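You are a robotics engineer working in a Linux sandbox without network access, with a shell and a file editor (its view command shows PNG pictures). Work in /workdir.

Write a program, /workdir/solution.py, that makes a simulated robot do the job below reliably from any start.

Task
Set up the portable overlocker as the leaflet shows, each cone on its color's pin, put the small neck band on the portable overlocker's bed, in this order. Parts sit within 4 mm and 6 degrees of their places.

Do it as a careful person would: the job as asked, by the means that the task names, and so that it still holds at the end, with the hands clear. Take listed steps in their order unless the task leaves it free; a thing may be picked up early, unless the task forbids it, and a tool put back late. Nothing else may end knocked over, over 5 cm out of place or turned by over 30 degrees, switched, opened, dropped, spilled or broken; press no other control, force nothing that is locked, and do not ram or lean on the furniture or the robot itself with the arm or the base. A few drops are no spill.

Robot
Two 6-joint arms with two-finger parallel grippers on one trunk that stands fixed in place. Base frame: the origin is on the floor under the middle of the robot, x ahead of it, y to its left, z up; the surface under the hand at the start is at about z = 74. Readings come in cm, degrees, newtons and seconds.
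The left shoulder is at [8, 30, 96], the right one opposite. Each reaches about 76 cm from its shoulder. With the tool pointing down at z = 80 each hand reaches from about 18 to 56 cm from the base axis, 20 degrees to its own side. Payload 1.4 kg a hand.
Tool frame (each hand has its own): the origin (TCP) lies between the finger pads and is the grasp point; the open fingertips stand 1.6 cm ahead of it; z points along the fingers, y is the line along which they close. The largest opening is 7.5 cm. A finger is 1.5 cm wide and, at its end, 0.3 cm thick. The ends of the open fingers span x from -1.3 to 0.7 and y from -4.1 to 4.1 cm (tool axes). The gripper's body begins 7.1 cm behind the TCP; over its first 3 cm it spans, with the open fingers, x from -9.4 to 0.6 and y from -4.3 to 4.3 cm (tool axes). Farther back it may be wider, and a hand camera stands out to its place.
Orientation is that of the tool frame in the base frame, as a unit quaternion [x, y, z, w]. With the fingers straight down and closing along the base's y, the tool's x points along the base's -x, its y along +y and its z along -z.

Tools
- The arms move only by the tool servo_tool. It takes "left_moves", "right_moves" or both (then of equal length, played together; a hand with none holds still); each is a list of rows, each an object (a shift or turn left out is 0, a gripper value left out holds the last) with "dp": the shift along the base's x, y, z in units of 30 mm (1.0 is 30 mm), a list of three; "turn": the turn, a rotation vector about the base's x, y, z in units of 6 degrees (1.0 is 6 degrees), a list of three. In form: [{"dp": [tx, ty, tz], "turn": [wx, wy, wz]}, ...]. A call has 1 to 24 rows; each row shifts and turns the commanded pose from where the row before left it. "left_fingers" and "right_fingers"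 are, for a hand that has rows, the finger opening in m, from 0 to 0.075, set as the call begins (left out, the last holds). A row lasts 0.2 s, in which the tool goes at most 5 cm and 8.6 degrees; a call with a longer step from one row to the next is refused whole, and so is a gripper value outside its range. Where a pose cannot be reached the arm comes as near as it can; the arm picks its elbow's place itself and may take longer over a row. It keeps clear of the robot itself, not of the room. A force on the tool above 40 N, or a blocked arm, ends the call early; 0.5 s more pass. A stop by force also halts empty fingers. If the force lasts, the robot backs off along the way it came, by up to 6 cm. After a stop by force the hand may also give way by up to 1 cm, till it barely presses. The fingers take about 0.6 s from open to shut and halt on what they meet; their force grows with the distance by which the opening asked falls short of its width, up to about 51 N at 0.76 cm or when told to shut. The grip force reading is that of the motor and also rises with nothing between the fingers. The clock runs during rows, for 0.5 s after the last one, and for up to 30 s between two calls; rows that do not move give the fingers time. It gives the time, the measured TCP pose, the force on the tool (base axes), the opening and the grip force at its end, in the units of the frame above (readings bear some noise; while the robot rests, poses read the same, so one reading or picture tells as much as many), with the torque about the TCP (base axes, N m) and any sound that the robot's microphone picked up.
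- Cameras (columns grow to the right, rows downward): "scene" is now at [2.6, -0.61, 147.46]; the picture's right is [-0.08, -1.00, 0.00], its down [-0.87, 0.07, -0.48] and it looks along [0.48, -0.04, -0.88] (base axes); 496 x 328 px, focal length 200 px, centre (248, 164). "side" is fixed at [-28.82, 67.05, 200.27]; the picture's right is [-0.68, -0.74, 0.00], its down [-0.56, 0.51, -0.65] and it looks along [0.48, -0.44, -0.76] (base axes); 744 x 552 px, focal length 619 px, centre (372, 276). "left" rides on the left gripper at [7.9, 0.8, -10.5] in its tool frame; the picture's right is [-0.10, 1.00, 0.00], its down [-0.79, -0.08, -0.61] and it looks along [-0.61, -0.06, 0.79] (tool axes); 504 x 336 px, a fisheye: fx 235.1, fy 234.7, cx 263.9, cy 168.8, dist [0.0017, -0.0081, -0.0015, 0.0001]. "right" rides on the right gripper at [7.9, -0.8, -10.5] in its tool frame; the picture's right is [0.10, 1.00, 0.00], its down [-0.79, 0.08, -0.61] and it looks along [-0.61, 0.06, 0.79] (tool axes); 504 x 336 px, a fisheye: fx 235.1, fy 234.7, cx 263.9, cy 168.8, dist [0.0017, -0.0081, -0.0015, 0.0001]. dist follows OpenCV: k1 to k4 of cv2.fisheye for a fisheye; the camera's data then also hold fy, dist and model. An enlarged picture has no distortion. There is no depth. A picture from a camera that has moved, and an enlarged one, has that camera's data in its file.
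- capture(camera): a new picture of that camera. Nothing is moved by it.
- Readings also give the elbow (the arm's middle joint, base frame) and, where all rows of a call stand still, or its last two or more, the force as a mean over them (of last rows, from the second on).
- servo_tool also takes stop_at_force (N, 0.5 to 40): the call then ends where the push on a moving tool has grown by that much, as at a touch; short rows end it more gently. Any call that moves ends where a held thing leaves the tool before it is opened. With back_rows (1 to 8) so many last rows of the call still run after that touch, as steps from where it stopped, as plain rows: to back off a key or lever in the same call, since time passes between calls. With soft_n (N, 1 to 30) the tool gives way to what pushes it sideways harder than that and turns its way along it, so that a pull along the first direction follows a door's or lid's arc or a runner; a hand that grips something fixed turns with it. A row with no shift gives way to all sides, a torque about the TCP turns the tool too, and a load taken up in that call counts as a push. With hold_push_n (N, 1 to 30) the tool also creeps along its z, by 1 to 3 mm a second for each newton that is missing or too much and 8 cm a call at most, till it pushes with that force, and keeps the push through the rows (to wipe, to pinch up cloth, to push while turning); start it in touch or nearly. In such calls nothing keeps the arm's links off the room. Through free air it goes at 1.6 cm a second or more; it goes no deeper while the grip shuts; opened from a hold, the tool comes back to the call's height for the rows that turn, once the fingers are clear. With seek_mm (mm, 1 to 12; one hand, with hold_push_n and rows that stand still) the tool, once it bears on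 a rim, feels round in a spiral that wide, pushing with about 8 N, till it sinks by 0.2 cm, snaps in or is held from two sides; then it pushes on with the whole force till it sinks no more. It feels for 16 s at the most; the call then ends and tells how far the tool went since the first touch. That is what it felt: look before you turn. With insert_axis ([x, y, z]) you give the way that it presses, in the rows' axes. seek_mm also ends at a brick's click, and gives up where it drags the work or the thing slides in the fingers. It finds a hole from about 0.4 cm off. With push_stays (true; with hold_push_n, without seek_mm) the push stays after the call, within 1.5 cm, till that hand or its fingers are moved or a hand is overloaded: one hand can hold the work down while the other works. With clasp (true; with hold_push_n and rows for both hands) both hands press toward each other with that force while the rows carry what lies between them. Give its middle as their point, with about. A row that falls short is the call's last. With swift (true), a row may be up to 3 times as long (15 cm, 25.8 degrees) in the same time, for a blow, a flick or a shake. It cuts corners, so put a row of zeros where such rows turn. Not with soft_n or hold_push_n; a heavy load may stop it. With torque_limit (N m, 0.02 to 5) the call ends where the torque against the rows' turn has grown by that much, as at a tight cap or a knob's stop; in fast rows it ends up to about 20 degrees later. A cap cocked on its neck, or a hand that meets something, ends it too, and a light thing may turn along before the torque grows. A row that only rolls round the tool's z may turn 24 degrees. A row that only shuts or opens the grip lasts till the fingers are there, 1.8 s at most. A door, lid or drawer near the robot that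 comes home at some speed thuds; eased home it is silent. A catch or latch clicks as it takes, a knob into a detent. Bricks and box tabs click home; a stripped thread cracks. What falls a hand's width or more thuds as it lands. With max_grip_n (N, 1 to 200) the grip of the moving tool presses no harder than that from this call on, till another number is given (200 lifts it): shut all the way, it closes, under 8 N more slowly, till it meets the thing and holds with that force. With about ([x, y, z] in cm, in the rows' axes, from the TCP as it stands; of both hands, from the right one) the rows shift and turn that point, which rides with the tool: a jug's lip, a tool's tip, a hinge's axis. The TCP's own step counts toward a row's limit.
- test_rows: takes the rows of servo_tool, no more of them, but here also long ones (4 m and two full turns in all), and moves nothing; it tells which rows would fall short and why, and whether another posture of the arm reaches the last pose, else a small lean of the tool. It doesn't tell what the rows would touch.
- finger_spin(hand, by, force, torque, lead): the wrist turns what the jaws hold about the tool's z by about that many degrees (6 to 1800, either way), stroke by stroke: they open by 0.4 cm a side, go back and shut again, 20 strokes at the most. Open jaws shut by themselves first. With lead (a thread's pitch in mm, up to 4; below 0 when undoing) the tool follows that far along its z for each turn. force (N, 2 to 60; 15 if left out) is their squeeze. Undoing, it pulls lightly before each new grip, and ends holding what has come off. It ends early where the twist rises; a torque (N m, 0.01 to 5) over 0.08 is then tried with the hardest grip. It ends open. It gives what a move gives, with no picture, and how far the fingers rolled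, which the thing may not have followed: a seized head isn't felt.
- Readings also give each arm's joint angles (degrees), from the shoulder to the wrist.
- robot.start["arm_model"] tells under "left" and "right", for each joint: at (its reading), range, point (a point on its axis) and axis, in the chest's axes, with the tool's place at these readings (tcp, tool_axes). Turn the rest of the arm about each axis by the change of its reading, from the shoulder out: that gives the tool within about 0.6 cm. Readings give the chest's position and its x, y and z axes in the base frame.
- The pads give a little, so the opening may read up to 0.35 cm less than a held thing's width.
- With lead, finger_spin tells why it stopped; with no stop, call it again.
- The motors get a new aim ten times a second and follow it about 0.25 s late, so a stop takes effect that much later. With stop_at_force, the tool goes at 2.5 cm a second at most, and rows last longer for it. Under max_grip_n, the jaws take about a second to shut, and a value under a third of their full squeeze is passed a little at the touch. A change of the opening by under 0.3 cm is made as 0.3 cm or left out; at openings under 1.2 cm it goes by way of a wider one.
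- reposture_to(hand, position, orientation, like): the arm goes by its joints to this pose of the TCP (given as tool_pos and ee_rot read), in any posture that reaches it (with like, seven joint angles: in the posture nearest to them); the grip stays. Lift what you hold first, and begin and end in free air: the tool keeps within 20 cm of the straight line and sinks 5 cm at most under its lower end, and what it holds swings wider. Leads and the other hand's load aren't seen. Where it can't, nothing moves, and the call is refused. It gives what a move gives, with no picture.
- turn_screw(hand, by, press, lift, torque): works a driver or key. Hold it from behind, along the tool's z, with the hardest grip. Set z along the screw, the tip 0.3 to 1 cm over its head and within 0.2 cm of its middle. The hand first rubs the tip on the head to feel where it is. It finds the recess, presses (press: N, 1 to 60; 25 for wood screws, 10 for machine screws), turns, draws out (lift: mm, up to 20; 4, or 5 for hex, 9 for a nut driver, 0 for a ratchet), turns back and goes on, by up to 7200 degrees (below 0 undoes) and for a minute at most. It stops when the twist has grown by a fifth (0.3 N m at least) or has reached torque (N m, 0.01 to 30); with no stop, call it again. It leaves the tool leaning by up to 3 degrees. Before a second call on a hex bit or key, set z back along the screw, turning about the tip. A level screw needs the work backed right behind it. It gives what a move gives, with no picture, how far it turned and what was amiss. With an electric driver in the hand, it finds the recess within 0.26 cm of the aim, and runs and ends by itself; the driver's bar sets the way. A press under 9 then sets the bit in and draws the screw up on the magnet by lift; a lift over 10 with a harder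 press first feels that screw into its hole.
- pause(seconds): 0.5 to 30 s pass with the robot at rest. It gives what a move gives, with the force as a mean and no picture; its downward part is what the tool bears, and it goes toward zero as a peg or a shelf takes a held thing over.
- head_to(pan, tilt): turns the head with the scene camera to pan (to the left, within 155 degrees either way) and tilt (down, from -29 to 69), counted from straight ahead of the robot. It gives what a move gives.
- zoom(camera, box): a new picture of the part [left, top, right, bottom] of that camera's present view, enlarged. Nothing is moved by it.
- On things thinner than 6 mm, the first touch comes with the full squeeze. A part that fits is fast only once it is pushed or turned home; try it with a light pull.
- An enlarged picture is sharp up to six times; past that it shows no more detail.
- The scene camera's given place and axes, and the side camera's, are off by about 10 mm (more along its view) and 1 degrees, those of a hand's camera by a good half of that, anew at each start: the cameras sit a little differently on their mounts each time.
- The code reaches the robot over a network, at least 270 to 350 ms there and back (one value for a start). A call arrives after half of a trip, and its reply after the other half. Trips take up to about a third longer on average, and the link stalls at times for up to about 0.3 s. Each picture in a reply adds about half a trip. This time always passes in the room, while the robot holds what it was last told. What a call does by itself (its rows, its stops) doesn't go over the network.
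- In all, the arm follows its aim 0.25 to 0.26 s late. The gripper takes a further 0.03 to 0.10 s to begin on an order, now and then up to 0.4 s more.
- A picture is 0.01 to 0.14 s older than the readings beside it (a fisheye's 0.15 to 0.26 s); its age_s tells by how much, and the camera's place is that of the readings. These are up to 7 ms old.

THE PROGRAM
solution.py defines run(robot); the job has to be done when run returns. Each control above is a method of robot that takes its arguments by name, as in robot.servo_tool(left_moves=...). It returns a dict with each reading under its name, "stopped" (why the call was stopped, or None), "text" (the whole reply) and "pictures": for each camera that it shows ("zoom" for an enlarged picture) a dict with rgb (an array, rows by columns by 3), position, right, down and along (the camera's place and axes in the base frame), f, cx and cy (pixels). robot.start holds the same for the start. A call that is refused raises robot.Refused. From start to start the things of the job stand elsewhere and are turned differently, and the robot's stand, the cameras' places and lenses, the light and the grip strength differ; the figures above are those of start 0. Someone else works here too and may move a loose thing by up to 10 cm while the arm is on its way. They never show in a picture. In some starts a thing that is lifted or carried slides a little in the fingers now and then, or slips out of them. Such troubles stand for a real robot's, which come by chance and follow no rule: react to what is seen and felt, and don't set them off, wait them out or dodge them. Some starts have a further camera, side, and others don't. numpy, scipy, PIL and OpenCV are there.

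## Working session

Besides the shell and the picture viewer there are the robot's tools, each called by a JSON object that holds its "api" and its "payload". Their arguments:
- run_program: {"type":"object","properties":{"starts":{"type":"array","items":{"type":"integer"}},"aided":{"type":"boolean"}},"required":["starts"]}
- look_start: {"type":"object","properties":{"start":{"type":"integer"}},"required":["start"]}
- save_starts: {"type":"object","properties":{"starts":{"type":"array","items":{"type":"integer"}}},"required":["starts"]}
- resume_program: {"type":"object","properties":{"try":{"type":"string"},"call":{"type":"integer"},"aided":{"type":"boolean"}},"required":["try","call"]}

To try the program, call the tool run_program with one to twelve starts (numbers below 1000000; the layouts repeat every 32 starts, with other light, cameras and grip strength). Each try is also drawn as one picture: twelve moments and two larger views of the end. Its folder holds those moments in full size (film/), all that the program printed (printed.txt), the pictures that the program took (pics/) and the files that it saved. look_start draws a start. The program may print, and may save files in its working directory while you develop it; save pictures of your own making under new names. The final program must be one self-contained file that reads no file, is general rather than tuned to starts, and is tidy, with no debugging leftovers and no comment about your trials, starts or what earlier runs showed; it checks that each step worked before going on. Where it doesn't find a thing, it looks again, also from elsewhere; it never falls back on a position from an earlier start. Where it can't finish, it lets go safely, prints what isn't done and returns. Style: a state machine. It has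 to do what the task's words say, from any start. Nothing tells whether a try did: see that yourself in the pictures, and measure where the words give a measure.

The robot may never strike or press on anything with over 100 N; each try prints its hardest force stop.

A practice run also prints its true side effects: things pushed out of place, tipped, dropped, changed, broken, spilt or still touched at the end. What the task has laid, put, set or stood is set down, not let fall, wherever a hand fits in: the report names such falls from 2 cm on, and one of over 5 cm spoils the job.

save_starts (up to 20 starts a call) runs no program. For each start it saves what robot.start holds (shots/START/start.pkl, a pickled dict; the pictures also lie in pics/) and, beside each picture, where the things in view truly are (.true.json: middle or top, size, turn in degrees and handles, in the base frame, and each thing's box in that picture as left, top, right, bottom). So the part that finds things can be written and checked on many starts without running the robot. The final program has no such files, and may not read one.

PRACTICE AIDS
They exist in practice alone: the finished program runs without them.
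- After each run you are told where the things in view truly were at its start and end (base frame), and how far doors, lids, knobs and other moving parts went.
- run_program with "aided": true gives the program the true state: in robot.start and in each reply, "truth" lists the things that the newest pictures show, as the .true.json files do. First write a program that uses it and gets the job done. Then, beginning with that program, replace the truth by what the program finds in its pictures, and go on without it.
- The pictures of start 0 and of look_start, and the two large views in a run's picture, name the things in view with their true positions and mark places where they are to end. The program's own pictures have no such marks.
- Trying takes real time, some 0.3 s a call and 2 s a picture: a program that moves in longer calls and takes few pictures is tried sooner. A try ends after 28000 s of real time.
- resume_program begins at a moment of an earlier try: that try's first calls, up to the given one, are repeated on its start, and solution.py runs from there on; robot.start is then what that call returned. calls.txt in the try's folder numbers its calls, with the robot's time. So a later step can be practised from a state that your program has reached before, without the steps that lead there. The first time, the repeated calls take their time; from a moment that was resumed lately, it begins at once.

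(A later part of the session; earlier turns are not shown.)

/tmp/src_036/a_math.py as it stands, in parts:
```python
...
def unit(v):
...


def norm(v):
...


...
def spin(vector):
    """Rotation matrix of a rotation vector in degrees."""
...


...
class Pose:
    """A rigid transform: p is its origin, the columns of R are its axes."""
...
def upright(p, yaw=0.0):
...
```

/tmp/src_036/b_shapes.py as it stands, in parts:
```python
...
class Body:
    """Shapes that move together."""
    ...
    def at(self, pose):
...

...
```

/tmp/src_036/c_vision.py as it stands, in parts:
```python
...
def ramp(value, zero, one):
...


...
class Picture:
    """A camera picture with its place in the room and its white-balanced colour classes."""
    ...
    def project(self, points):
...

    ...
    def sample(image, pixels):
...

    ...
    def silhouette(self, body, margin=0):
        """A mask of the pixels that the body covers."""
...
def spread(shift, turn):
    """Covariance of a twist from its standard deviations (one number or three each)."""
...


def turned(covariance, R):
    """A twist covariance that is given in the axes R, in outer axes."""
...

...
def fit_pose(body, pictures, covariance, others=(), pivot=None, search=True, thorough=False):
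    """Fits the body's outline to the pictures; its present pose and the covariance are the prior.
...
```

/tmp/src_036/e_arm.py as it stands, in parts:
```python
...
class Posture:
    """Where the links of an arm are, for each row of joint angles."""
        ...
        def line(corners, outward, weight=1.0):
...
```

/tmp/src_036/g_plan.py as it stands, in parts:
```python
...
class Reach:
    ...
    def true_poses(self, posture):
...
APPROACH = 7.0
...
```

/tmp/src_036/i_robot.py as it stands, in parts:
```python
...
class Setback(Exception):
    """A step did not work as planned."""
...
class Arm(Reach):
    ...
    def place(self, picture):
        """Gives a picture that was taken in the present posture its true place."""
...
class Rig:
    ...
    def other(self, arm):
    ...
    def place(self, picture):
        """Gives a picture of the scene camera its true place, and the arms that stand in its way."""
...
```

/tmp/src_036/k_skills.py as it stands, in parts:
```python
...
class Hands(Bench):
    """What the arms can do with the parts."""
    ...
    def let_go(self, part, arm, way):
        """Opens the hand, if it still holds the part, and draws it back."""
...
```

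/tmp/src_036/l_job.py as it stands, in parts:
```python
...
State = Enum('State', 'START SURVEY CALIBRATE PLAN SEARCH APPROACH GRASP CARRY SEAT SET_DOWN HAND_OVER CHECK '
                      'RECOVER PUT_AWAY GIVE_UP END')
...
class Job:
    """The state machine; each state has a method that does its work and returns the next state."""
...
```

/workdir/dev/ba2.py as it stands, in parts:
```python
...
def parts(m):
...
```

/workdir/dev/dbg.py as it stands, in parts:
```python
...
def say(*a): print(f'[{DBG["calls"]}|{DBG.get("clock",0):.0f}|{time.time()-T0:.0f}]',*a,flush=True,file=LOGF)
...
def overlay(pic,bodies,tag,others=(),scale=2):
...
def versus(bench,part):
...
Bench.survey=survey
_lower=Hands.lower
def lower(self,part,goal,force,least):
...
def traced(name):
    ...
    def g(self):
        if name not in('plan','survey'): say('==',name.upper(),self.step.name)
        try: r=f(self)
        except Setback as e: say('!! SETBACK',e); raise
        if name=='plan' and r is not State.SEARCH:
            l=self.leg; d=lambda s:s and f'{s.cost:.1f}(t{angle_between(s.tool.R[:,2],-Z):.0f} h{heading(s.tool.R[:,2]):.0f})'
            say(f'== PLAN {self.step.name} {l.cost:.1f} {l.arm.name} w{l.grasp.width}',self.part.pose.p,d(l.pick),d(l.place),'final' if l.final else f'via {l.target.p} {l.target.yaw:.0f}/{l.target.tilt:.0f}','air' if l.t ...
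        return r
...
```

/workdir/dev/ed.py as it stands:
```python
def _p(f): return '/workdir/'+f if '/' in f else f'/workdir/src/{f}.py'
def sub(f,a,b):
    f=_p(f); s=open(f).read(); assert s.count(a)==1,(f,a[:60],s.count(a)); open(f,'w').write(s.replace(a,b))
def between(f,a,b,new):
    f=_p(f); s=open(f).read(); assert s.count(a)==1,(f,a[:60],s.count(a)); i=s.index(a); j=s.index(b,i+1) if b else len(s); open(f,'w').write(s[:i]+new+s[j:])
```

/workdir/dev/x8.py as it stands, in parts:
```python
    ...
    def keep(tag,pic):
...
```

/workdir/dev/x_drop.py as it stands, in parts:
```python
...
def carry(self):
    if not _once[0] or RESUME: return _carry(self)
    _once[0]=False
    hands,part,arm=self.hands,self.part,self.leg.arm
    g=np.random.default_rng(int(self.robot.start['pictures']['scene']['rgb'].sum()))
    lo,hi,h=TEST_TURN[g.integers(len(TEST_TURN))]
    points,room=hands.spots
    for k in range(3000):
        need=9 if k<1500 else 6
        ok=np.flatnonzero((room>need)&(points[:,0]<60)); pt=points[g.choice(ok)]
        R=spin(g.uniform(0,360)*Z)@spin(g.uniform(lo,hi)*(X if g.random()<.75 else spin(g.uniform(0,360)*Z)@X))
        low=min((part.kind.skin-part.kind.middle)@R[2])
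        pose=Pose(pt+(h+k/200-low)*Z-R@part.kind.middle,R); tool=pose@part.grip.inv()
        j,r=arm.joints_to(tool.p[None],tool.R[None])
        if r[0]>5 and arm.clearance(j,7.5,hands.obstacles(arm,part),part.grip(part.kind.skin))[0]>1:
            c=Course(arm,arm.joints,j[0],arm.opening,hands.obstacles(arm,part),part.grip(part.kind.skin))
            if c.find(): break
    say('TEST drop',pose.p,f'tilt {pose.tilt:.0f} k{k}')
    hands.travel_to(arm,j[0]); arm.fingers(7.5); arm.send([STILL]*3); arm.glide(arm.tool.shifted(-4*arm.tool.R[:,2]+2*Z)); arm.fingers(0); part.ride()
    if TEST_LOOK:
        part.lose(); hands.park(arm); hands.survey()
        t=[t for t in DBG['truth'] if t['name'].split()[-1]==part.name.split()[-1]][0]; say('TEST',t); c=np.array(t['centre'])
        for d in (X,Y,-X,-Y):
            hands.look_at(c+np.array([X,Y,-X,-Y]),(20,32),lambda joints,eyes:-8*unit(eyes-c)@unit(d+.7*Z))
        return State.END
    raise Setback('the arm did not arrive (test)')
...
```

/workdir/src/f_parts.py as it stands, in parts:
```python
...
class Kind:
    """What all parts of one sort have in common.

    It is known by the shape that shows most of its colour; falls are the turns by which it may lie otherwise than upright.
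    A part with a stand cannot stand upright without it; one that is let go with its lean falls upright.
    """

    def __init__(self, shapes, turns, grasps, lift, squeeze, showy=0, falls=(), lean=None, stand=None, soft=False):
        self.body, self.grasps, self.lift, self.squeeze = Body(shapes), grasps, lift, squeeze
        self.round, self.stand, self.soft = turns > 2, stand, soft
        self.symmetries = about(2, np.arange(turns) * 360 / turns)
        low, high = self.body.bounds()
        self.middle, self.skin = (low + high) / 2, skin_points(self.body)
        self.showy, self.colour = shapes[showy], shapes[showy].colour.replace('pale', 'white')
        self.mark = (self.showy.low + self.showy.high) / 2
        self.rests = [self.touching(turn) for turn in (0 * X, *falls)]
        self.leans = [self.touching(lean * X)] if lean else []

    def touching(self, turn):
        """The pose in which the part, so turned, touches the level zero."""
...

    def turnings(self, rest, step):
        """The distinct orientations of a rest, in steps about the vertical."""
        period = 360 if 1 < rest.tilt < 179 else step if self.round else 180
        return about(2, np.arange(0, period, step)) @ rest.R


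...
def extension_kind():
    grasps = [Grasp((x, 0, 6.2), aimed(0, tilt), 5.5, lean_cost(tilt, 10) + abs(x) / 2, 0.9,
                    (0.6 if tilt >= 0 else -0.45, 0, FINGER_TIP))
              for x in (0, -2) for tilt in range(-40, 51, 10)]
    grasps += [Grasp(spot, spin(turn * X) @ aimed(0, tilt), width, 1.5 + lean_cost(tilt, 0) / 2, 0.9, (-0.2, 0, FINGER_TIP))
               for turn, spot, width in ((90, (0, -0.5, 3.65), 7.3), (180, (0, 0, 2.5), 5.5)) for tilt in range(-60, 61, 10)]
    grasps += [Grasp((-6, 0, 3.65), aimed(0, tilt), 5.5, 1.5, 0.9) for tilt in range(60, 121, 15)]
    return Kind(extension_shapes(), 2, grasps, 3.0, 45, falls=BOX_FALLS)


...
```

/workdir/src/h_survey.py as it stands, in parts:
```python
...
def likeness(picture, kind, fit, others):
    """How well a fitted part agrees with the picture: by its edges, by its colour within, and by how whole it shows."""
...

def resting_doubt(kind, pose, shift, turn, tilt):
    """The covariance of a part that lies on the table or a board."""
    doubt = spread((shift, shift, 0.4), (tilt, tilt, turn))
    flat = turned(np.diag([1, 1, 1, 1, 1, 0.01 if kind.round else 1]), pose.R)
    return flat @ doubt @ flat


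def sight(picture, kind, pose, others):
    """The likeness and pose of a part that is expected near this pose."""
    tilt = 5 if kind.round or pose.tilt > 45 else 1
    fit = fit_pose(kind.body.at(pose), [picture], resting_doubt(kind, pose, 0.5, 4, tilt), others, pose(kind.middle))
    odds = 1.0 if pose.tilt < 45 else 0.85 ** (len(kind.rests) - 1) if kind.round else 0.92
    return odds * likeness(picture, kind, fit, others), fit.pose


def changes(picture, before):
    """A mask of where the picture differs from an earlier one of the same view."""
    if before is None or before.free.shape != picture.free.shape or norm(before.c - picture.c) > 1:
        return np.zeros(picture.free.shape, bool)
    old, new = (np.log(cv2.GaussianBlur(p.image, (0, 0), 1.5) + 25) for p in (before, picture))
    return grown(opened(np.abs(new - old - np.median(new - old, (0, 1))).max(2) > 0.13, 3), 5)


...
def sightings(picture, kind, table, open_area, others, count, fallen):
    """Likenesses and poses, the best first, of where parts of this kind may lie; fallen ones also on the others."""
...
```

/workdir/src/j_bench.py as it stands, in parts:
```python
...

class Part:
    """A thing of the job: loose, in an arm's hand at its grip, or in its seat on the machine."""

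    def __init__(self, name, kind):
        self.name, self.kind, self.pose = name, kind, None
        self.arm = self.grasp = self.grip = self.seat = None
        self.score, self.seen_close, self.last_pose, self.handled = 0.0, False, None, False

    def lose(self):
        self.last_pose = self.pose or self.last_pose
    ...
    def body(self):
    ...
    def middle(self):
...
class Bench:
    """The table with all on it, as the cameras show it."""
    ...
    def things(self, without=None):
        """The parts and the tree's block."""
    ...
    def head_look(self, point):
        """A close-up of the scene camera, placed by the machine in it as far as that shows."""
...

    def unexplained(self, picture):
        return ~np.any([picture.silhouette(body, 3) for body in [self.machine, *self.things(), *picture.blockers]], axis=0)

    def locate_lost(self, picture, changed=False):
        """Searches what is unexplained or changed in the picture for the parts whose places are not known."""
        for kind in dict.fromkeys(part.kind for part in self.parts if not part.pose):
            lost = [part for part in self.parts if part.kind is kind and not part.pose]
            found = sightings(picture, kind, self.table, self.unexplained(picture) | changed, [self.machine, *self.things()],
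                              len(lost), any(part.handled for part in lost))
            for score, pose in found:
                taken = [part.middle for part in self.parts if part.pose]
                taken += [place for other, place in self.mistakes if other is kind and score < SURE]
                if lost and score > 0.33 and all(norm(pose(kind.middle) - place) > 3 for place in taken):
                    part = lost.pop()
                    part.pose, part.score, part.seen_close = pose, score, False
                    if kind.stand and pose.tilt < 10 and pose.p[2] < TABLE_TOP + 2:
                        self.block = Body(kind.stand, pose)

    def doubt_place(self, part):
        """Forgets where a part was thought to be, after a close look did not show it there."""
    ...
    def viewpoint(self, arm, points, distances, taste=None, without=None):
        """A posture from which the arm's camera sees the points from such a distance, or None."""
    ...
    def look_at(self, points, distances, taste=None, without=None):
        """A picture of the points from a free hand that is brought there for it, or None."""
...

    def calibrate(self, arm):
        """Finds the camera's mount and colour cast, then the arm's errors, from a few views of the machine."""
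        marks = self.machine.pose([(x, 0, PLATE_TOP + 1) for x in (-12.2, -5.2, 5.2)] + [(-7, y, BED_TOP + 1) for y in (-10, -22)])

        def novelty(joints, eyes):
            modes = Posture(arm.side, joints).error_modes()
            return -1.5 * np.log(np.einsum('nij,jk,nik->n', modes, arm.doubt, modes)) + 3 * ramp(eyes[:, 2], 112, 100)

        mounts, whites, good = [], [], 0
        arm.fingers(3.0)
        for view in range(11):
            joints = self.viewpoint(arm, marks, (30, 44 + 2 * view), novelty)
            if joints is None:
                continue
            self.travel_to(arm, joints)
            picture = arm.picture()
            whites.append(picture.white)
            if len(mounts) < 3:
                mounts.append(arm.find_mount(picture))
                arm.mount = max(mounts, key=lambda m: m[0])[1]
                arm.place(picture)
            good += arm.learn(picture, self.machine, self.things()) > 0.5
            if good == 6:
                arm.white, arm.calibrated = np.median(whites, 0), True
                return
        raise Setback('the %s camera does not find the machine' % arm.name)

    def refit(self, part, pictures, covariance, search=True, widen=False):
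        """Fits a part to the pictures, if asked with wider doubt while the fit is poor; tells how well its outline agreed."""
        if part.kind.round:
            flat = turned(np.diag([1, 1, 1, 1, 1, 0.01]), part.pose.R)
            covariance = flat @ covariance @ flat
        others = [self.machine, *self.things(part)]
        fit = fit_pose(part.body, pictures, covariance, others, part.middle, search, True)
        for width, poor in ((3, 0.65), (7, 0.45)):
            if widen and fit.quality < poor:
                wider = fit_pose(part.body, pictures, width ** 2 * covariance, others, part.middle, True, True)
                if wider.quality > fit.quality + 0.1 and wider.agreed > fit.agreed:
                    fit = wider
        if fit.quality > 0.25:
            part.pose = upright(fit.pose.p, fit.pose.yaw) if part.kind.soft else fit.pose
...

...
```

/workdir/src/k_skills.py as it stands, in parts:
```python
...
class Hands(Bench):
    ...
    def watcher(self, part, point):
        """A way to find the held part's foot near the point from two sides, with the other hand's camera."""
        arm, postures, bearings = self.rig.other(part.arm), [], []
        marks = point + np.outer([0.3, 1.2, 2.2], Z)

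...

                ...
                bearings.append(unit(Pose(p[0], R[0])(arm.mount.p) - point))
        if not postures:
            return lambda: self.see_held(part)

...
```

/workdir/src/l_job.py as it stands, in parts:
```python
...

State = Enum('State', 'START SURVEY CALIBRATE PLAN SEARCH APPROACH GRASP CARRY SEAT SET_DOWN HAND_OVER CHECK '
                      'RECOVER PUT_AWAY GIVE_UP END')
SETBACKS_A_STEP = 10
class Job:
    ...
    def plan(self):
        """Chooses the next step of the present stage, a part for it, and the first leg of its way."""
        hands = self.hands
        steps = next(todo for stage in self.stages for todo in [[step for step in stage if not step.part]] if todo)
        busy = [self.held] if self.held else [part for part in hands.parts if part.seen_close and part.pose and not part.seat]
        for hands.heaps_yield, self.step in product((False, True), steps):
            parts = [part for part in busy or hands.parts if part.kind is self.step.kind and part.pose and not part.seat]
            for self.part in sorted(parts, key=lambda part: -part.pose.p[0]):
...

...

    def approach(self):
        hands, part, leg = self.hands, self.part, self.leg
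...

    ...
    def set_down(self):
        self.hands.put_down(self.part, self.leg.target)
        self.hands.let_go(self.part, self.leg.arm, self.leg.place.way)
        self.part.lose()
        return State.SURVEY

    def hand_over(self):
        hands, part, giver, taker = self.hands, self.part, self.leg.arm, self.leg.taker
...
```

```bash
cd /workdir && cat > /tmp/e.py <<'EOF'
exec(open('/workdir/dev/ed.py').read())
between('h_survey','def resting_doubt','def changes','''def sight(picture, kind, pose, others):
    """The likeness and pose of a part that is expected to rest near this pose."""
    tilt = 5 if kind.round or pose.tilt > 45 else 1
    doubt = kind.unspun(spread((0.5, 0.5, 0.4), (tilt, tilt, 4)), pose)
    fit = fit_pose(kind.body.at(pose), [picture], doubt, others, pose(kind.middle))
    odds = 1.0 if pose.tilt < 45 else 0.85 ** (len(kind.rests) - 1) if kind.round else 0.92
    return odds * likeness(picture, kind, fit, others), fit.pose


''')
sub('f_parts','''    def turnings(self, rest, step):''','''    def unspun(self, covariance, pose):
        """The covariance of a pose without the turn that does not show on a round part."""
        flat = turned(np.diag([1, 1, 1, 1, 1, 0.01 if self.round else 1]), pose.R)
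        return flat @ covariance @ flat

    def rolled(self, pose, angle):
        """The pose turned about the part's long middle line."""
        return pose @ Pose(self.middle, spin(angle * X)) @ Pose(-self.middle)

    def turnings(self, rest, step):''')
sub('j_bench','''        if part.kind.round:
            flat = turned(np.diag([1, 1, 1, 1, 1, 0.01]), part.pose.R)
            covariance = flat @ covariance @ flat
        others = [self.machine, *self.things(part)]
''','''        covariance, others = part.kind.unspun(covariance, part.pose), [self.machine, *self.things(part)]
''')
sub('f_parts','''    A part with a stand cannot stand upright without it; one that is let go with its lean falls upright.
    """

    def __init__(self, shapes, turns, grasps, lift, squeeze, showy=0, falls=(), lean=None, stand=None, soft=False):
        self.body, self.grasps, self.lift, self.squeeze = Body(shapes), grasps, lift, squeeze
        self.round, self.stand, self.soft = turns > 2, stand, soft
''','''    A part with a stand cannot stand upright without it; one that is let go with its lean falls upright.
    A slotted one has nothing but a slot along its underside to tell that from its top.
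    """

    def __init__(self, shapes, turns, grasps, lift, squeeze, showy=0, falls=(), lean=None, stand=None, soft=False, slotted=False):
        self.body, self.grasps, self.lift, self.squeeze = Body(shapes), grasps, lift, squeeze
        self.round, self.boxy, self.stand, self.soft, self.slotted = turns > 2, falls is BOX_FALLS, stand, soft, slotted
''')
sub('f_parts',"3.0, 45, falls=BOX_FALLS)","3.0, 45, falls=BOX_FALLS, slotted=True)")
sub('j_bench','''        self.score, self.seen_close, self.last_pose, self.handled = 0.0, False, None, False
''','''        self.score, self.seen_close, self.last_pose = 0.0, False, None
        self.handled = self.ambiguous = False
''')
sub('j_bench','''part.pose, part.score, part.seen_close = pose, score, False
''','''part.pose, part.score, part.seen_close, part.ambiguous = pose, score, False, kind.boxy and part.handled
''')
sub('j_bench','''class Part:
''','''def other_sides(point, places):
    """A taste for near viewpoints that show the point aslant, and from other sides than these places do."""
    def taste(joints, eyes):
        views = unit(eyes - point)
        alike = sum(ramp(views @ unit(place - point), 0.6, 0.95) for place in places)
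        return 6 * alike + 2 * ramp(views[:, 2], 0.6, 0.95) + np.linalg.norm(eyes - point, axis=1) / 12
    return taste


class Part:
''')
between('k_skills','''        arm, postures, bearings = self.rig.other''','''        if not postures:''','''        arm, postures, places = self.rig.other(part.arm), [], []
        for _ in range(2):
            joints = self.viewpoint(arm, point + np.outer([0.3, 1.2, 2.2], Z), (14, 34), other_sides(point, places), part)
            if joints is not None:
                p, R = arm.true_poses(Posture(arm.side, joints))
                postures.append(joints)
                places.append(Pose(p[0], R[0])(arm.mount.p))
''')
sub('j_bench','''    def calibrate(self, arm):''','''    def examine(self, part):
        """Finds from several sides how a fallen box lies, since one view of it may deceive."""
        kind, spot, others = part.kind, part.middle, [self.machine, *self.things(part)]
        pictures, guesses = [self.head_look(spot)], [part.pose]
        for _ in range(2):
            taste = other_sides(spot, [picture.pose.p for picture in pictures])
            picture = self.look_at(part.pose(kind.skin[:12]), (30, 42), taste, part)
            if picture:
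                pictures.append(picture)
                found = sightings(picture, kind, self.table, self.unexplained(picture, part), others, 2, True)
                guesses += [pose for _, pose in found if norm(pose(kind.middle) - spot) < 15][:3]

        def fitted(pose):
            pose = fit_pose(kind.body.at(pose), pictures, spread(1.2, 6), others, pose(kind.middle)).pose
            fits = (fit_pose(kind.body.at(pose), [picture], spread(0.4, 1), others, pose(kind.middle)) for picture in pictures)
            return np.mean([fit.quality for fit in fits]), pose

        pose = max(map(fitted, guesses), key=lambda result: result[0])[1]
        quality, part.pose = max((fitted(kind.rolled(pose, angle)) for angle in range(0, 360, 90)), key=lambda result: result[0])
        if quality < 0.4:
            self.doubt_place(part)
            raise Setback('the %s cannot be made out' % part.name)
        if kind.slotted:
            self.find_underside(part)
        part.ambiguous = False

    def find_underside(self, part):
        """Looks at the top or the underside of a slotted part, and turns its pose over if that is the other one."""
        x, y = np.meshgrid(np.linspace(-5, 5, 21), np.linspace(-1.8, 1.8, 19))
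        axis, faces = part.pose.R[:, 2], [part.pose(np.dstack([x, y, 0 * x + z])) for z in (0, 2 * part.kind.middle[2])]
        picture = self.look_at(np.vstack([face[::9, ::10] for face in faces]).reshape(-1, 3), (22, 38),
                               lambda joints, eyes: -8 * np.abs(unit(eyes - part.middle) @ axis), part)
        picture = picture or self.head_look(part.middle)
        from_top = (picture.pose.p - part.middle) @ axis > 0
        shade = np.median(Picture.sample(picture.value, picture.project(faces[int(from_top)])), axis=1)
        ripple = np.ptp(shade - np.polyval(np.polyfit(y[:, 0], shade, 2), y[:, 0])) / shade.mean()
        if (ripple > 0.04) == from_top:
            part.pose = part.kind.rolled(part.pose, 180)
        return ripple, shade, picture

    def calibrate(self, arm):''')
sub('j_bench','''    def unexplained(self, picture):
        return ~np.any([picture.silhouette(body, 3) for body in [self.machine, *self.things(), *picture.blockers]], axis=0)
''','''    def unexplained(self, picture, without=None):
        known = [self.machine, *self.things(without), *picture.blockers]
        return ~np.any([picture.silhouette(body, 3) for body in known], axis=0)
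''')
sub('l_job',"CALIBRATE PLAN SEARCH APPROACH GRASP CARRY SEAT SET_DOWN HAND_OVER CHECK '\n                      'RECOVER","CALIBRATE EXAMINE PLAN SEARCH APPROACH GRASP CARRY SEAT SET_DOWN HAND_OVER '\n                      'CHECK RECOVER")
sub('l_job','''        hands = self.hands
        steps = next(''','''        hands = self.hands
        for self.part in hands.parts:
            if self.part.pose and self.part.ambiguous and not self.held:
                return State.EXAMINE
        steps = next(''')
sub('l_job','''    def approach(self):''','''    def examine(self):
        self.hands.examine(self.part)
        return State.SURVEY

    def approach(self):''')
sub('l_job','''        self.hands.let_go(self.part, self.leg.arm, self.leg.place.way)
        self.part.lose()
        return State.SURVEY
''','''        self.hands.let_go(self.part, self.leg.arm, self.leg.place.way)
        if not self.part.kind.boxy:
            self.part.lose()
        return State.SURVEY
''')
sub('dev/dbg.py',"if name=='plan' and r is not State.SEARCH:","if name=='plan' and r not in(State.SEARCH,State.EXAMINE):")
sub('dev/dbg.py',"_lower=Hands.lower","""_ex=Bench.examine
def examine(self,part):
    b=part.pose; _ex(self,part); say('examined',b(part.kind.middle),f't{b.tilt:.0f} ->',part.middle,f't{part.pose.tilt:.0f} z',part.pose.R[:,2],versus(self,part))
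Bench.examine=examine
_fu=Bench.find_underside
def fu(self,part):
    r,s,p=_fu(self,part); say(f'underside ripple {r:.3f} facing {unit(p.pose.p-part.middle)@part.pose.R[:,2]:.2f}',(100*s/s.mean()).round().astype(int)); overlay(p,[part.body],'under')
Bench.find_underside=fu
_lower=Hands.lower""")
EOF
python /tmp/e.py; grep -n "def sample" -A8 src/c_vision.py; dev/mk extension "[(85,95,3),(85,95,8),(110,180,4),(30,90,15)]" False
```

```text
112:    def sample(image, pixels):
113-        pixels = np.clip(pixels, -9, 9999).astype(np.float32)
114-        flat = pixels.reshape(-1, 1, 2) if pixels.ndim != 3 else pixels
115-        return cv2.remap(image, flat, None, cv2.INTER_LINEAR).reshape(pixels.shape[:-1] + image.shape[2:])
116-
117-    def shows(self, pixels):
118-        return self.sample(self.free, pixels) > 0 if len(pixels) else np.zeros(0, bool)
119-
120-    def silhouette(self, body, margin=0):
2775 lines 139 kB
```

```bash
cd /workdir && python - <<'EOF'
exec(open('/workdir/dev/ed.py').read())
sub('j_bench',"        part.ambiguous = False\n\n    def find_u","        part.ambiguous, part.score = False, 0.0\n\n    def find_u")
sub('dev/x_drop.py',"need=9 if k<1500 else 6","need=8 if k<500 else 5")
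sub('dev/x_drop.py',"(points[:,0]<60))","(points[:,0]<60)&(abs(points[:,1]+20)<32))")
EOF
dev/mk extension "[(85,95,3),(85,95,8),(110,180,4),(30,90,15)]" False
```

```text
2775 lines 139 kB
```

{"api": "run_program", "payload": {"starts": [3,7,22,28], "aided": true}}

```text
start 3: the program ran to its end; ended at 267 s after 138 calls; force stops 0; side effects: none; picture: runs/038_start3/film.png
truly, at the start (base frame, cm): cone holder middle [32.5, 27.8, 76.5], turned 90.0 degrees; thread cone middle [56.5, 19.0, 80.4], turned 90.0 degrees; cone holder middle [32.5, 19.2, 76.5], turned 90.0 degrees; thread cone middle [47.5, 28.0, 80.4], turned 90.0 degrees; cone holder middle [30.5, 36.6, 75.7], turned 58.0 degrees; thread cone middle [64.8, 18.4, 79.6], turned 161.0 degrees; cone holder middle [39.5, 19.2, 76.5], turned 90.0 degrees; thread cone middle [47.5, 19.0, 80.4], turned 90.0 degrees; thread tree middle [58.9, -46.6, 89.0], turned 9.0 degrees; bed extension middle [56.5, -31.9, 78.4], turned -81.0 degrees; trim catcher middle [57.8, -40.0, 76.8], turned 9.0 degrees; small neck band middle [36.5, -34.3, 74.2], its own corners [[33.0, -42.2, 74.1], [39.6, -42.3, 74.1], [39.9, -42.2, 74.2], [33.3, -42.2, 74.3]], 55% lying open; portable overlocker's bed top [36.7, -8.3, 83.5], turned 0.0 degrees; cone board middle [45.0, 23.5, 75.1], turned -90.0 degrees; fittings board middle [57.7, -39.0, 76.0], turned -81.0 degrees; grey cardigan middle [59.5, 45.9, 76.8], its own corners (two of the hem, then the upper outer ends) [[60.3, 53.3, 74.3], [66.5, 38.0, 74.3], [59.4, 40.4, 74.5], [53.8, 46.1, 74.2]], the middle of its top edge [65.3, 48.6, 74.2], 16% lying open
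truly, at the end (base frame, cm): cone holder middle [32.5, 27.8, 76.5], turned 90.0 degrees; thread cone middle [56.5, 19.0, 80.4], turned 90.0 degrees; cone holder middle [32.5, 19.2, 76.5], turned 90.0 degrees; thread cone middle [47.5, 28.0, 80.4], turned 90.0 degrees; cone holder middle [30.5, 36.6, 75.7], turned 58.0 degrees; thread cone middle [64.8, 18.4, 79.6], turned 161.0 degrees; cone holder middle [39.5, 19.2, 76.5], turned 90.0 degrees; thread cone middle [47.5, 19.0, 80.4], turned 90.0 degrees; thread tree middle [58.9, -46.6, 89.0], turned 9.0 degrees; bed extension middle [34.6, -8.3, 79.8], turned 0.0 degrees; trim catcher middle [57.8, -40.0, 76.8], turned 9.0 degrees; small neck band middle [36.5, -34.3, 74.2], its own corners [[33.0, -42.2, 74.1], [39.6, -42.3, 74.1], [39.9, -42.2, 74.2], [33.3, -42.2, 74.3]], 55% lying open; portable overlocker's bed top [36.7, -8.3, 83.5], turned 0.0 degrees; portable overlocker middle [48.5, -5.5, 86.7], turned 0.0 degrees; fittings board middle [57.7, -39.0, 76.0], turned -81.0 degrees; cone board middle [45.0, 23.5, 75.1], turned -90.0 degrees
setback: the right arm did not arrive
not done: trim catcher, cone holder, cone holder, cone holder, cone holder, blue cone, green cone, red cone, yellow cone, thread tree, neck band
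real 181s, cpu 53s, 138 calls, 601 MB

start 7: the program ran to its end; ended at 176 s after 82 calls; force stops 0; side effects: none; picture: runs/038_start7/film.png
truly, at the start (base frame, cm): cone holder middle [27.5, 32.8, 76.5], turned 90.0 degrees; thread cone middle [56.1, 24.9, 80.4], turned -135.0 degrees; cone holder middle [27.5, 24.2, 76.5], turned 90.0 degrees; thread cone middle [44.6, 36.2, 80.4], turned -88.0 degrees; cone holder middle [37.0, 36.9, 76.4], turned 164.0 degrees; thread cone middle [51.5, 33.0, 80.4], turned 90.0 degrees; cone holder middle [34.5, 24.2, 76.5], turned 90.0 degrees; thread cone middle [44.0, 26.0, 80.4], turned -17.0 degrees; thread tree middle [52.8, -40.3, 89.0], turned 3.0 degrees; bed extension middle [59.5, -25.9, 78.4], turned 90.0 degrees; trim catcher middle [52.3, -33.5, 76.8], turned 3.0 degrees; small neck band middle [31.5, -29.3, 74.2], its own corners [[28.0, -37.2, 74.1], [34.6, -37.3, 74.1], [34.9, -37.2, 74.2], [28.3, -37.2, 74.3]], 55% lying open; portable overlocker's bed top [31.7, -3.3, 83.5], turned 0.0 degrees; cone board middle [40.0, 28.5, 75.1], turned -90.0 degrees; fittings board middle [52.3, -32.5, 76.0], turned -87.0 degrees; grey cardigan middle [54.5, 50.9, 76.8], its own corners (two of the hem, then the upper outer ends) [[55.3, 58.3, 74.3], [61.5, 43.0, 74.3], [54.4, 45.4, 74.5], [48.8, 51.1, 74.2]], the middle of its top edge [60.3, 53.6, 74.2], 16% lying open
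truly, at the end (base frame, cm): cone holder middle [27.5, 32.8, 76.5], turned 90.0 degrees; thread cone middle [56.1, 24.9, 80.4], turned -135.0 degrees; cone holder middle [27.5, 24.2, 76.5], turned 90.0 degrees; thread cone middle [44.6, 36.2, 80.4], turned -88.0 degrees; cone holder middle [37.0, 36.9, 76.4], turned 164.0 degrees; thread cone middle [51.5, 33.0, 80.4], turned 90.0 degrees; cone holder middle [34.5, 24.2, 76.5], turned 90.0 degrees; thread cone middle [44.0, 26.0, 80.4], turned -17.0 degrees; thread tree middle [52.8, -40.3, 89.0], turned 3.0 degrees; bed extension middle [29.7, -3.3, 79.8], turned -180.0 degrees; trim catcher middle [52.3, -33.5, 76.8], turned 3.0 degrees; small neck band middle [31.5, -29.3, 74.2], its own corners [[28.0, -37.2, 74.1], [34.6, -37.3, 74.1], [34.9, -37.2, 74.2], [28.3, -37.2, 74.3]], 55% lying open; portable overlocker's bed top [31.7, -3.3, 83.5], turned 0.0 degrees; portable overlocker middle [43.5, -0.5, 86.7], turned 0.0 degrees; cone board middle [40.0, 28.5, 75.1], turned -90.0 degrees; fittings board middle [52.3, -32.5, 76.0], turned -87.0 degrees
setback: no free way for the right arm
not done: trim catcher, cone holder, cone holder, cone holder, cone holder, blue cone, green cone, red cone, yellow cone, thread tree, neck band
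real 118s, cpu 30s, 82 calls, 600 MB

start 22: the program ran to its end; ended at 293 s after 151 calls; force stops 0; side effects: none; picture: runs/038_start22/film.png
truly, at the start (base frame, cm): cone holder middle [22.5, 57.8, 76.5], turned 90.0 degrees; thread cone middle [46.5, 49.0, 80.4], turned 90.0 degrees; cone holder middle [22.5, 49.2, 76.5], turned 90.0 degrees; thread cone middle [37.9, 60.7, 80.4], turned -158.0 degrees; cone holder middle [25.3, 66.8, 75.7], turned 100.0 degrees; thread cone middle [49.2, 57.5, 80.4], turned -125.0 degrees; cone holder middle [29.5, 49.2, 76.5], turned 90.0 degrees; thread cone middle [37.5, 49.0, 80.4], turned 90.0 degrees; thread tree middle [45.4, -16.9, 89.0], turned -1.0 degrees; bed extension middle [45.8, -1.9, 78.4], turned -91.0 degrees; trim catcher middle [45.6, -10.1, 76.8], turned -1.0 degrees; small neck band middle [26.5, -4.3, 74.2], its own corners [[23.0, -12.2, 74.1], [29.6, -12.3, 74.1], [29.9, -12.2, 74.2], [23.3, -12.2, 74.3]], 55% lying open; portable overlocker's bed top [26.7, 21.7, 83.5], turned 0.0 degrees; orange shorts middle [47.5, -29.5, 78.2], its own corners (two of the hem, then the upper outer ends) [[42.7, -26.7, 74.1], [46.1, -35.1, 74.1], [51.3, -31.9, 74.4], [51.2, -27.0, 74.1]], the middle of its top edge [54.9, -27.5, 74.2], 19% lying open; cone board middle [35.0, 53.5, 75.1], turned -90.0 degrees; fittings board middle [45.6, -9.1, 76.0], turned -91.0 degrees
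truly, at the end (base frame, cm): cone holder middle [22.5, 57.8, 76.5], turned 90.0 degrees; thread cone middle [46.5, 49.0, 80.4], turned 90.0 degrees; cone holder middle [22.5, 49.2, 76.5], turned 90.0 degrees; thread cone middle [37.9, 60.7, 80.4], turned -158.0 degrees; cone holder middle [25.3, 66.8, 75.7], turned 100.0 degrees; thread cone middle [49.2, 57.5, 80.4], turned -125.0 degrees; cone holder middle [29.5, 49.2, 76.5], turned 90.0 degrees; thread cone middle [37.5, 49.0, 80.4], turned 90.0 degrees; thread tree middle [45.4, -16.9, 89.0], turned -1.0 degrees; bed extension middle [28.0, -24.3, 76.7], turned 90.0 degrees; trim catcher middle [45.6, -10.1, 76.8], turned -1.0 degrees; small neck band middle [26.5, -4.3, 74.2], its own corners [[23.0, -12.2, 74.1], [29.6, -12.3, 74.1], [29.9, -12.2, 74.2], [23.3, -12.2, 74.3]], 55% lying open; portable overlocker's bed top [26.7, 21.7, 83.5], turned 0.0 degrees
setback: the arm did not arrive (test)
setback: no way to bring the bed extension to its place
setback: no way to bring the bed extension to its place
setback: no way to bring the bed extension to its place
setback: no way to bring the bed extension to its place
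setback: no way to bring the bed extension to its place
setback: no way to bring the bed extension to its place
setback: no way to bring the bed extension to its place
not done: bed extension, trim catcher, cone holder, cone holder, cone holder, cone holder, blue cone, green cone, red cone, yellow cone, thread tree, neck band
real 229s, cpu 94s, 151 calls, 601 MB

start 28: the program ran to its end; ended at 273 s after 132 calls; force stops 0; side effects: none; picture: runs/038_start28/film.png
truly, at the start (base frame, cm): cone holder middle [22.6, 38.7, 76.5], turned 90.0 degrees; thread cone middle [60.8, 35.0, 76.3], turned 83.0 degrees; cone holder middle [22.5, 30.1, 76.5], turned 90.0 degrees; thread cone middle [37.6, 38.9, 80.4], turned 90.0 degrees; cone holder middle [28.9, 42.8, 76.4], turned -86.0 degrees; thread cone middle [47.7, 39.9, 80.4], turned -130.0 degrees; cone holder middle [29.5, 30.1, 76.5], turned 90.0 degrees; thread cone middle [37.5, 29.9, 80.4], turned 90.0 degrees; thread tree middle [49.0, -35.2, 89.0], turned 2.0 degrees; bed extension middle [48.6, -20.2, 78.4], turned -88.0 degrees; trim catcher middle [48.9, -28.4, 76.8], turned 2.0 degrees; small neck band middle [26.5, -24.3, 74.2], its own corners [[23.0, -32.2, 74.1], [29.6, -32.3, 74.1], [29.9, -32.2, 74.2], [23.3, -32.2, 74.3]], 55% lying open; portable overlocker's bed top [26.7, 1.7, 83.5], turned 0.0 degrees; fittings board middle [48.8, -27.4, 76.0], turned -88.0 degrees; grey cardigan middle [49.5, 55.9, 76.8], its own corners (two of the hem, then the upper outer ends) [[50.3, 63.3, 74.3], [56.5, 48.0, 74.3], [49.4, 50.4, 74.5], [43.8, 56.1, 74.2]], the middle of its top edge [55.3, 58.6, 74.2], 16% lying open; orange shorts middle [47.5, -49.5, 78.2], its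 own corners (two of the hem, then the upper outer ends) [[42.7, -46.7, 74.1], [46.1, -55.1, 74.1], [51.3, -51.9, 74.4], [51.2, -47.0, 74.1]], the middle of its top edge [54.9, -47.5, 74.2], 19% lying open
truly, at the end (base frame, cm): cone holder middle [22.6, 38.7, 76.5], turned 90.0 degrees; thread cone middle [60.8, 35.0, 76.3], turned 83.0 degrees; cone holder middle [22.5, 30.1, 76.5], turned 90.0 degrees; thread cone middle [37.6, 38.9, 80.4], turned 90.0 degrees; cone holder middle [28.9, 42.8, 76.4], turned -86.0 degrees; thread cone middle [47.7, 39.9, 80.4], turned -130.0 degrees; cone holder middle [29.5, 30.1, 76.5], turned 90.0 degrees; thread cone middle [37.5, 29.9, 80.4], turned 90.0 degrees; thread tree middle [49.0, -35.2, 89.0], turned 2.0 degrees; bed extension middle [26.0, -39.2, 83.6], turned 121.0 degrees; trim catcher middle [48.9, -28.4, 76.8], turned 2.0 degrees; small neck band middle [26.5, -24.3, 74.2], its own corners [[23.0, -32.2, 74.1], [29.6, -32.3, 74.1], [29.9, -32.2, 74.2], [23.3, -32.2, 74.3]], 55% lying open; portable overlocker's bed top [26.7, 1.7, 83.5], turned 0.0 degrees; orange shorts middle [47.5, -49.5, 78.2], its own corners (two of the hem, then the upper outer ends) [[42.7, -46.7, 74.1], [46.1, -55.1, 74.1], [51.3, -51.9, 74.4], [51.2, -47.0, 74.1]], the middle of its top edge [54.9, -47.5, 74.2], 19% lying open; fittings board middle [48.8, -27.4, 76.0], turned -88.0 degrees
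setback: the arm did not arrive (test)
setback: no free way for the right arm
setback: no free way for the right arm
setback: no free way for the right arm
setback: no free way for the right arm
setback: no free way for the right arm
setback: no free way for the right arm
setback: no free way for the right arm
setback: no free way for the right arm
setback: no free way for the right arm
setback: no free way for the right arm
setback: no free way for the right arm
not done: bed extension, trim catcher, cone holder, cone holder, cone holder, cone holder, blue cone, green cone, red cone, yellow cone, thread tree, neck band
real 242s, cpu 115s, 132 calls, 602 MB
```

```bash
cd /workdir && for r in 3 22 28; do echo "## $r"; grep -E "TEST|examined|underside|SETBACK|STOPPED|MISS|PLAN|lost \['" runs/038_start$r/log.txt | cut -c1-250 | awk '{k=substr($0,index($0,"]"))} !s[k]++' | head -14; done; python dev/mont.py tmp/a.png 2 0.6 runs/038_start22/o*under.jpg runs/038_start28/o*under.jpg
```

```text
## 3
[58|123|81] == PLAN bed extension 2.4 right w5.5 [ 54.94 -31.48  74.52] 0.2(t20 h9) 2.2(t20 h90) final  
[69|143|91] TEST drop [ 35.95 -55.43  87.27] tilt 89 k96
[70|145|92] STOPPED stopped in row 1 (right hand): the held thing left the tool; the commanded pose is now the measured one
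[70|145|92] MISS joints [ -3.17  49.3   62.25  48.77  -5.96 -12.16] path [[-3, 50, 62, 49, -6, -12], [-3, 40, 71, 50, -6, -12], [-3, 27, 78, 57, -6, -12], [2, -1, 152, 4, 69, -92], [2, 20, 145, -9, 69, -92], [2, 31, 137, -13, 69, -92]] | stopped in r
[89|194|138] underside ripple 0.013 facing 0.86 [ 92  93  94  96  97  98  99  99 100 100 102 103 103 103 103 104 104 105 105]
[89|194|138] examined [ 55.04 -31.43  78.03] t180 -> [ 54.85 -31.37  78.41] t1 z [0.   0.01 1.  ] err [ 0.14 -0.03  0.01] true tilt 0 yaw -80.0
[97|200|147] == PLAN bed extension 2.5 right w5.5 [ 54.85 -31.41  74.76] 0.2(t30 h9) 2.2(t30 h90) final  
## 22
[68|141|90] == PLAN bed extension 2.4 right w5.5 [45.82 -3.8  74.5 ] 0.2(t31 h-2) 2.1(t30 h89) final  
[77|159|101] TEST drop [ 26.35 -29.8   86.12] tilt 86 k200
[101|230|159] underside ripple 0.085 facing -0.60 [ 85  82  82  84  88  92  95  96  98 101 102 105 108 110 111 113 114 116 117]
[101|230|159] examined [ 27.38 -25.99  76.8 ] t88 -> [ 27.02 -25.96  76.74] t88 z [-0.02 -1.    0.03] err [-0.36 -0.11  0.04] true tilt 90 yaw 90.0
[109|235|170] !! SETBACK no way to bring the bed extension to its place
## 28
[59|119|77] == PLAN bed extension 2.4 right w5.5 [ 48.16 -22.1   74.48] 0.2(t20 h1) 2.2(t20 h90) final  
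[70|137|87] TEST drop [ 27.53 -50.85  82.8 ] tilt 85 k17
[97|208|142] underside ripple 0.045 facing -0.92 [ 90  90  91  92  93  94  96  97  99  99 100 102 103 104 106 107 108 111 116]
[97|208|142] examined [ 26.9  -50.92  77.7 ] t2 -> [ 26.69 -50.54  78.12] t178 z [-0.02 -0.04 -1.  ] err [-0.24  0.34  0.52] true tilt 0 yaw -97.0
[105|214|152] == PLAN bed extension 12.9 right w5.5 [ 26.75 -50.39  81.77] 2.4(t59 h-9) 1.0(t30 h30) via [ 21.83 -43.07  83.6 ] 30/90  
[132|273|190] !! SETBACK no free way for the right arm
```

View /workdir/tmp/a.png

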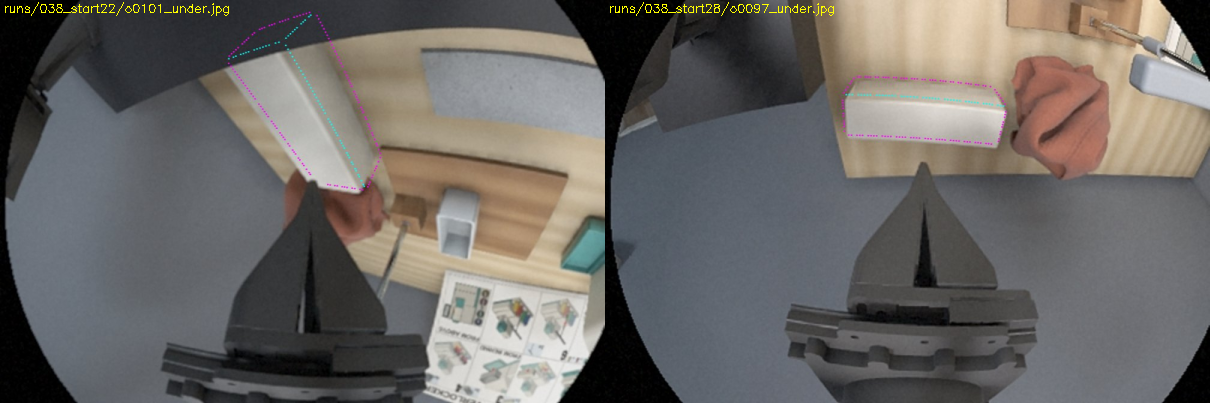

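```bash
cd /workdir && cat > dev/x_faces.py <<'EOF'
def start(self):
    h=self.hands; part=h.parts[0]; keep=part.pose; out=[]
    for sign,d in ((1,(22,38)),(-1,(22,38)),(1,(16,24)),(-1,(16,24))):
        axis=keep.R[:,2]*sign; part.pose=keep
        p=h.look_at(part.middle+3.7*axis+np.outer([-5,0,5],keep.R[:,0]),d,lambda j,e:-8*unit(e-part.middle)@axis,part)
        if p is None: say('none',sign); continue
        h.refit(part,[p],spread(.7,1.5)); say('face',sign,unit(p.pose.p-part.middle)@axis,norm(p.pose.p-part.middle))
        x,y=np.meshgrid(np.linspace(-5,5,21),np.linspace(-1.8,1.8,19))
        s=np.median(Picture.sample(p.value,p.project(part.pose(np.dstack([x,y,0*x+3.65*(1+sign)])))),axis=1); say((100*s/s.mean()).round().astype(int))
    return State.END
Job.plan=start
EOF
ls runs/038_start22/snap*; python dev/build.py dbg x_faces 038_start22@109
```

```text
runs/038_start22/snap109.pkl
runs/038_start22/snap116.pkl
runs/038_start22/snap123.pkl
runs/038_start22/snap130.pkl
runs/038_start22/snap137.pkl
runs/038_start22/snap144.pkl
runs/038_start22/snap151.pkl
runs/038_start22/snap68.pkl
runs/038_start22/snap91.pkl
2748 lines 219045 kB
```

{"api": "resume_program", "payload": {"try": "038_start22", "call": 109, "aided": true}}

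```text
start 22: the program ran to its end; ended at 280 s after 19 calls; force stops 0; side effects: none; picture: runs/039_start22/film.png
truly, at the start (base frame, cm): cone holder middle [22.5, 57.8, 76.5], turned 90.0 degrees; thread cone middle [46.5, 49.0, 80.4], turned 90.0 degrees; cone holder middle [22.5, 49.2, 76.5], turned 90.0 degrees; thread cone middle [37.9, 60.7, 80.4], turned -158.0 degrees; cone holder middle [25.3, 66.8, 75.7], turned 100.0 degrees; thread cone middle [49.2, 57.5, 80.4], turned -125.0 degrees; cone holder middle [29.5, 49.2, 76.5], turned 90.0 degrees; thread cone middle [37.5, 49.0, 80.4], turned 90.0 degrees; thread tree middle [45.4, -16.9, 89.0], turned -1.0 degrees; bed extension middle [45.8, -1.9, 78.4], turned -91.0 degrees; trim catcher middle [45.6, -10.1, 76.8], turned -1.0 degrees; small neck band middle [26.5, -4.3, 74.2], its own corners [[23.0, -12.2, 74.1], [29.6, -12.3, 74.1], [29.9, -12.2, 74.2], [23.3, -12.2, 74.3]], 55% lying open; portable overlocker's bed top [26.7, 21.7, 83.5], turned 0.0 degrees; orange shorts middle [47.5, -29.5, 78.2], its own corners (two of the hem, then the upper outer ends) [[42.7, -26.7, 74.1], [46.1, -35.1, 74.1], [51.3, -31.9, 74.4], [51.2, -27.0, 74.1]], the middle of its top edge [54.9, -27.5, 74.2], 19% lying open; cone board middle [35.0, 53.5, 75.1], turned -90.0 degrees; fittings board middle [45.6, -9.1, 76.0], turned -91.0 degrees
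truly, at the end (base frame, cm): cone holder middle [22.5, 57.8, 76.5], turned 90.0 degrees; thread cone middle [46.5, 49.0, 80.4], turned 90.0 degrees; cone holder middle [22.5, 49.2, 76.5], turned 90.0 degrees; thread cone middle [37.9, 60.7, 80.4], turned -158.0 degrees; cone holder middle [25.3, 66.8, 75.7], turned 100.0 degrees; thread cone middle [49.2, 57.5, 80.4], turned -125.0 degrees; cone holder middle [29.5, 49.2, 76.5], turned 90.0 degrees; thread cone middle [37.5, 49.0, 80.4], turned 90.0 degrees; thread tree middle [45.4, -16.9, 89.0], turned -1.0 degrees; bed extension middle [28.0, -24.3, 76.7], turned 90.0 degrees; trim catcher middle [45.6, -10.1, 76.8], turned -1.0 degrees; small neck band middle [26.5, -4.3, 74.2], its own corners [[23.0, -12.2, 74.1], [29.6, -12.3, 74.1], [29.9, -12.2, 74.2], [23.3, -12.2, 74.3]], 55% lying open; portable overlocker's bed top [26.7, 21.7, 83.5], turned 0.0 degrees; fittings board middle [45.6, -9.1, 76.0], turned -91.0 degrees; orange shorts middle [47.5, -29.5, 78.2], its own corners (two of the hem, then the upper outer ends) [[42.7, -26.7, 74.1], [46.1, -35.1, 74.1], [51.3, -31.9, 74.4], [51.2, -27.0, 74.1]], the middle of its top edge [54.9, -27.5, 74.2], 19% lying open; portable overlocker middle [38.5, 24.5, 86.7], turned 0.0 degrees
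not done: bed extension, trim catcher, cone holder, cone holder, cone holder, cone holder, blue cone, green cone, red cone, yellow cone, thread tree, neck band
real 82s, cpu 14s, 128 calls, 881 MB
```

```bash
cd /workdir && rm runs/039_start22/solution.py; grep -v learn runs/039_start22/log.txt | cut -c1-170; python dev/mont.py tmp/a.png 2 0.62 runs/039_start22/o*extension0.jpg; sed -n 1,57p src/c_vision.py; du -sh runs
```

```text
[113|245|65] refit bed extension q0.60 at [ -9.85 -56.64   2.99] t88.7 y179.1 d2.86/0.7 err [-0.15  2.71  0.38] true tilt 90 yaw 90.0
[113|245|65] face 1 0.6386031450884359 25.75280327021825
[113|245|65] [100 100 100 100 100 100 100 100 100 100 100 100 100 100 100 100 100 100  96]
[118|256|70] refit bed extension q0.67 at [ -8.84 -60.62   3.01] t87.5 y177.3 d1.72/1.7 err [ 0.76 -1.27  0.47] true tilt 90 yaw 90.0
[118|256|71] face -1 0.6645144630781377 31.498208117463946
[118|256|71] [109 109 108 107 106 105 104 103 102 101 100  99  97  96  95  92  91  90  88]
[123|268|77] refit bed extension q0.49 at [ -9.97 -59.74   3.11] t89.7 y178.7 d0.56/1.5 err [-0.28 -0.39  0.43] true tilt 90 yaw 90.0
[123|268|77] face 1 0.6255658361563231 20.563390827999157
[123|268|77] [110 112 115 119 126 131 131 124 108  95  89  84  81  81  81  80  79  78  77]
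[128|280|82] refit bed extension q0.74 at [ -9.89 -60.3    3.22] t89.2 y179.2 d1.04/1.4 err [-0.17 -0.95  0.57] true tilt 90 yaw 90.0
[128|280|82] face -1 0.7506917784658655 25.34548234810727
[128|280|82] [108 108 107 106 104 104 102 102 102 101 100  99  98  97  96  94  93  90  88]


# --------------------------------------------------------------------------- pictures

CONE_COLOURS = ('blue', 'green', 'red', 'yellow')
COLOUR_NAMES = CONE_COLOURS + ('teal', 'white', 'grey', 'pale', 'dark', 'metal', 'lit')
HUES = {  # hue, its half range and the least saturation
    'blue': (218, 18, 0.36), 'green': (137, 20, 0.28), 'red': (356, 12, 0.36), 'yellow': (50, 11, 0.52),
    'teal': (178, 19, 0.22), 'wood': (37, 18, 0.15)}


def ramp(value, zero, one):
    return np.clip((value - zero) / (one - zero), 0, 1)


CLIPPED = 248


def white_in(rgb):
    """The colour of well-lit white in a picture that shows some."""
    pixels = np.asarray(rgb)[::2, ::2].reshape(-1, 3) + 1.0
    least = pixels.min(1)
    low, high = np.percentile(least, [95, 99])
    white = np.median(pixels[(least >= low) & (least <= high)], 0)
    for _ in range(3):
        shade = pixels / white
        plain = pixels[(np.ptp(shade, axis=1) < 0.13 * shade.max(1)) & (shade.min(1) > 0.6) & (pixels.max(1) < CLIPPED)]
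        if len(plain) > 100:
            cast = np.median(plain / plain.mean(1, keepdims=True), 0)
            white = cast * white.min() / cast.min()
    return white


def round_kernel(radius):
    return cv2.getStructuringElement(cv2.MORPH_ELLIPSE, (2 * radius + 1,) * 2)


class Picture:
    """A camera picture with its place in the room and its white-balanced colour classes."""

    def __init__(self, data, white=None):
        self.rgb = np.asarray(data['rgb'])
        self.f = np.array([data['f'], data.get('fy', data['f'])], float)
        self.c = np.array([data['cx'], data['cy']], float) - 0.5
        self.dist = data.get('dist')
        u, _, v = np.linalg.svd(np.array([data['right'], data['down'], data['along']], float).T)
        self.given = self.pose = Pose(data['position'], u @ v)
        self.image = cv2.GaussianBlur(self.rgb.astype(np.float32), (0, 0), 0.6)
        self.free = np.ones(self.rgb.shape[:2], np.uint8)
        self.free[:2], self.free[-2:], self.free[:, :2], self.free[:, -2:] = 0, 0, 0, 0
        if self.dist is not None:
            rows, columns = np.indices(self.free.shape)
            self.free[np.hypot(columns - self.c[0], rows - self.c[1]) > 1.06 * self.f[0]] = 0
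        self.white = np.asarray(white_in(self.rgb) if white is None else white, np.float32)
        self.hue, self.saturation, self.value = cv2.split(cv2.cvtColor((self.image + 2) / self.white, cv2.COLOR_RGB2HSV))
        self.blockers, self.classes = [], {}

58G	runs
```

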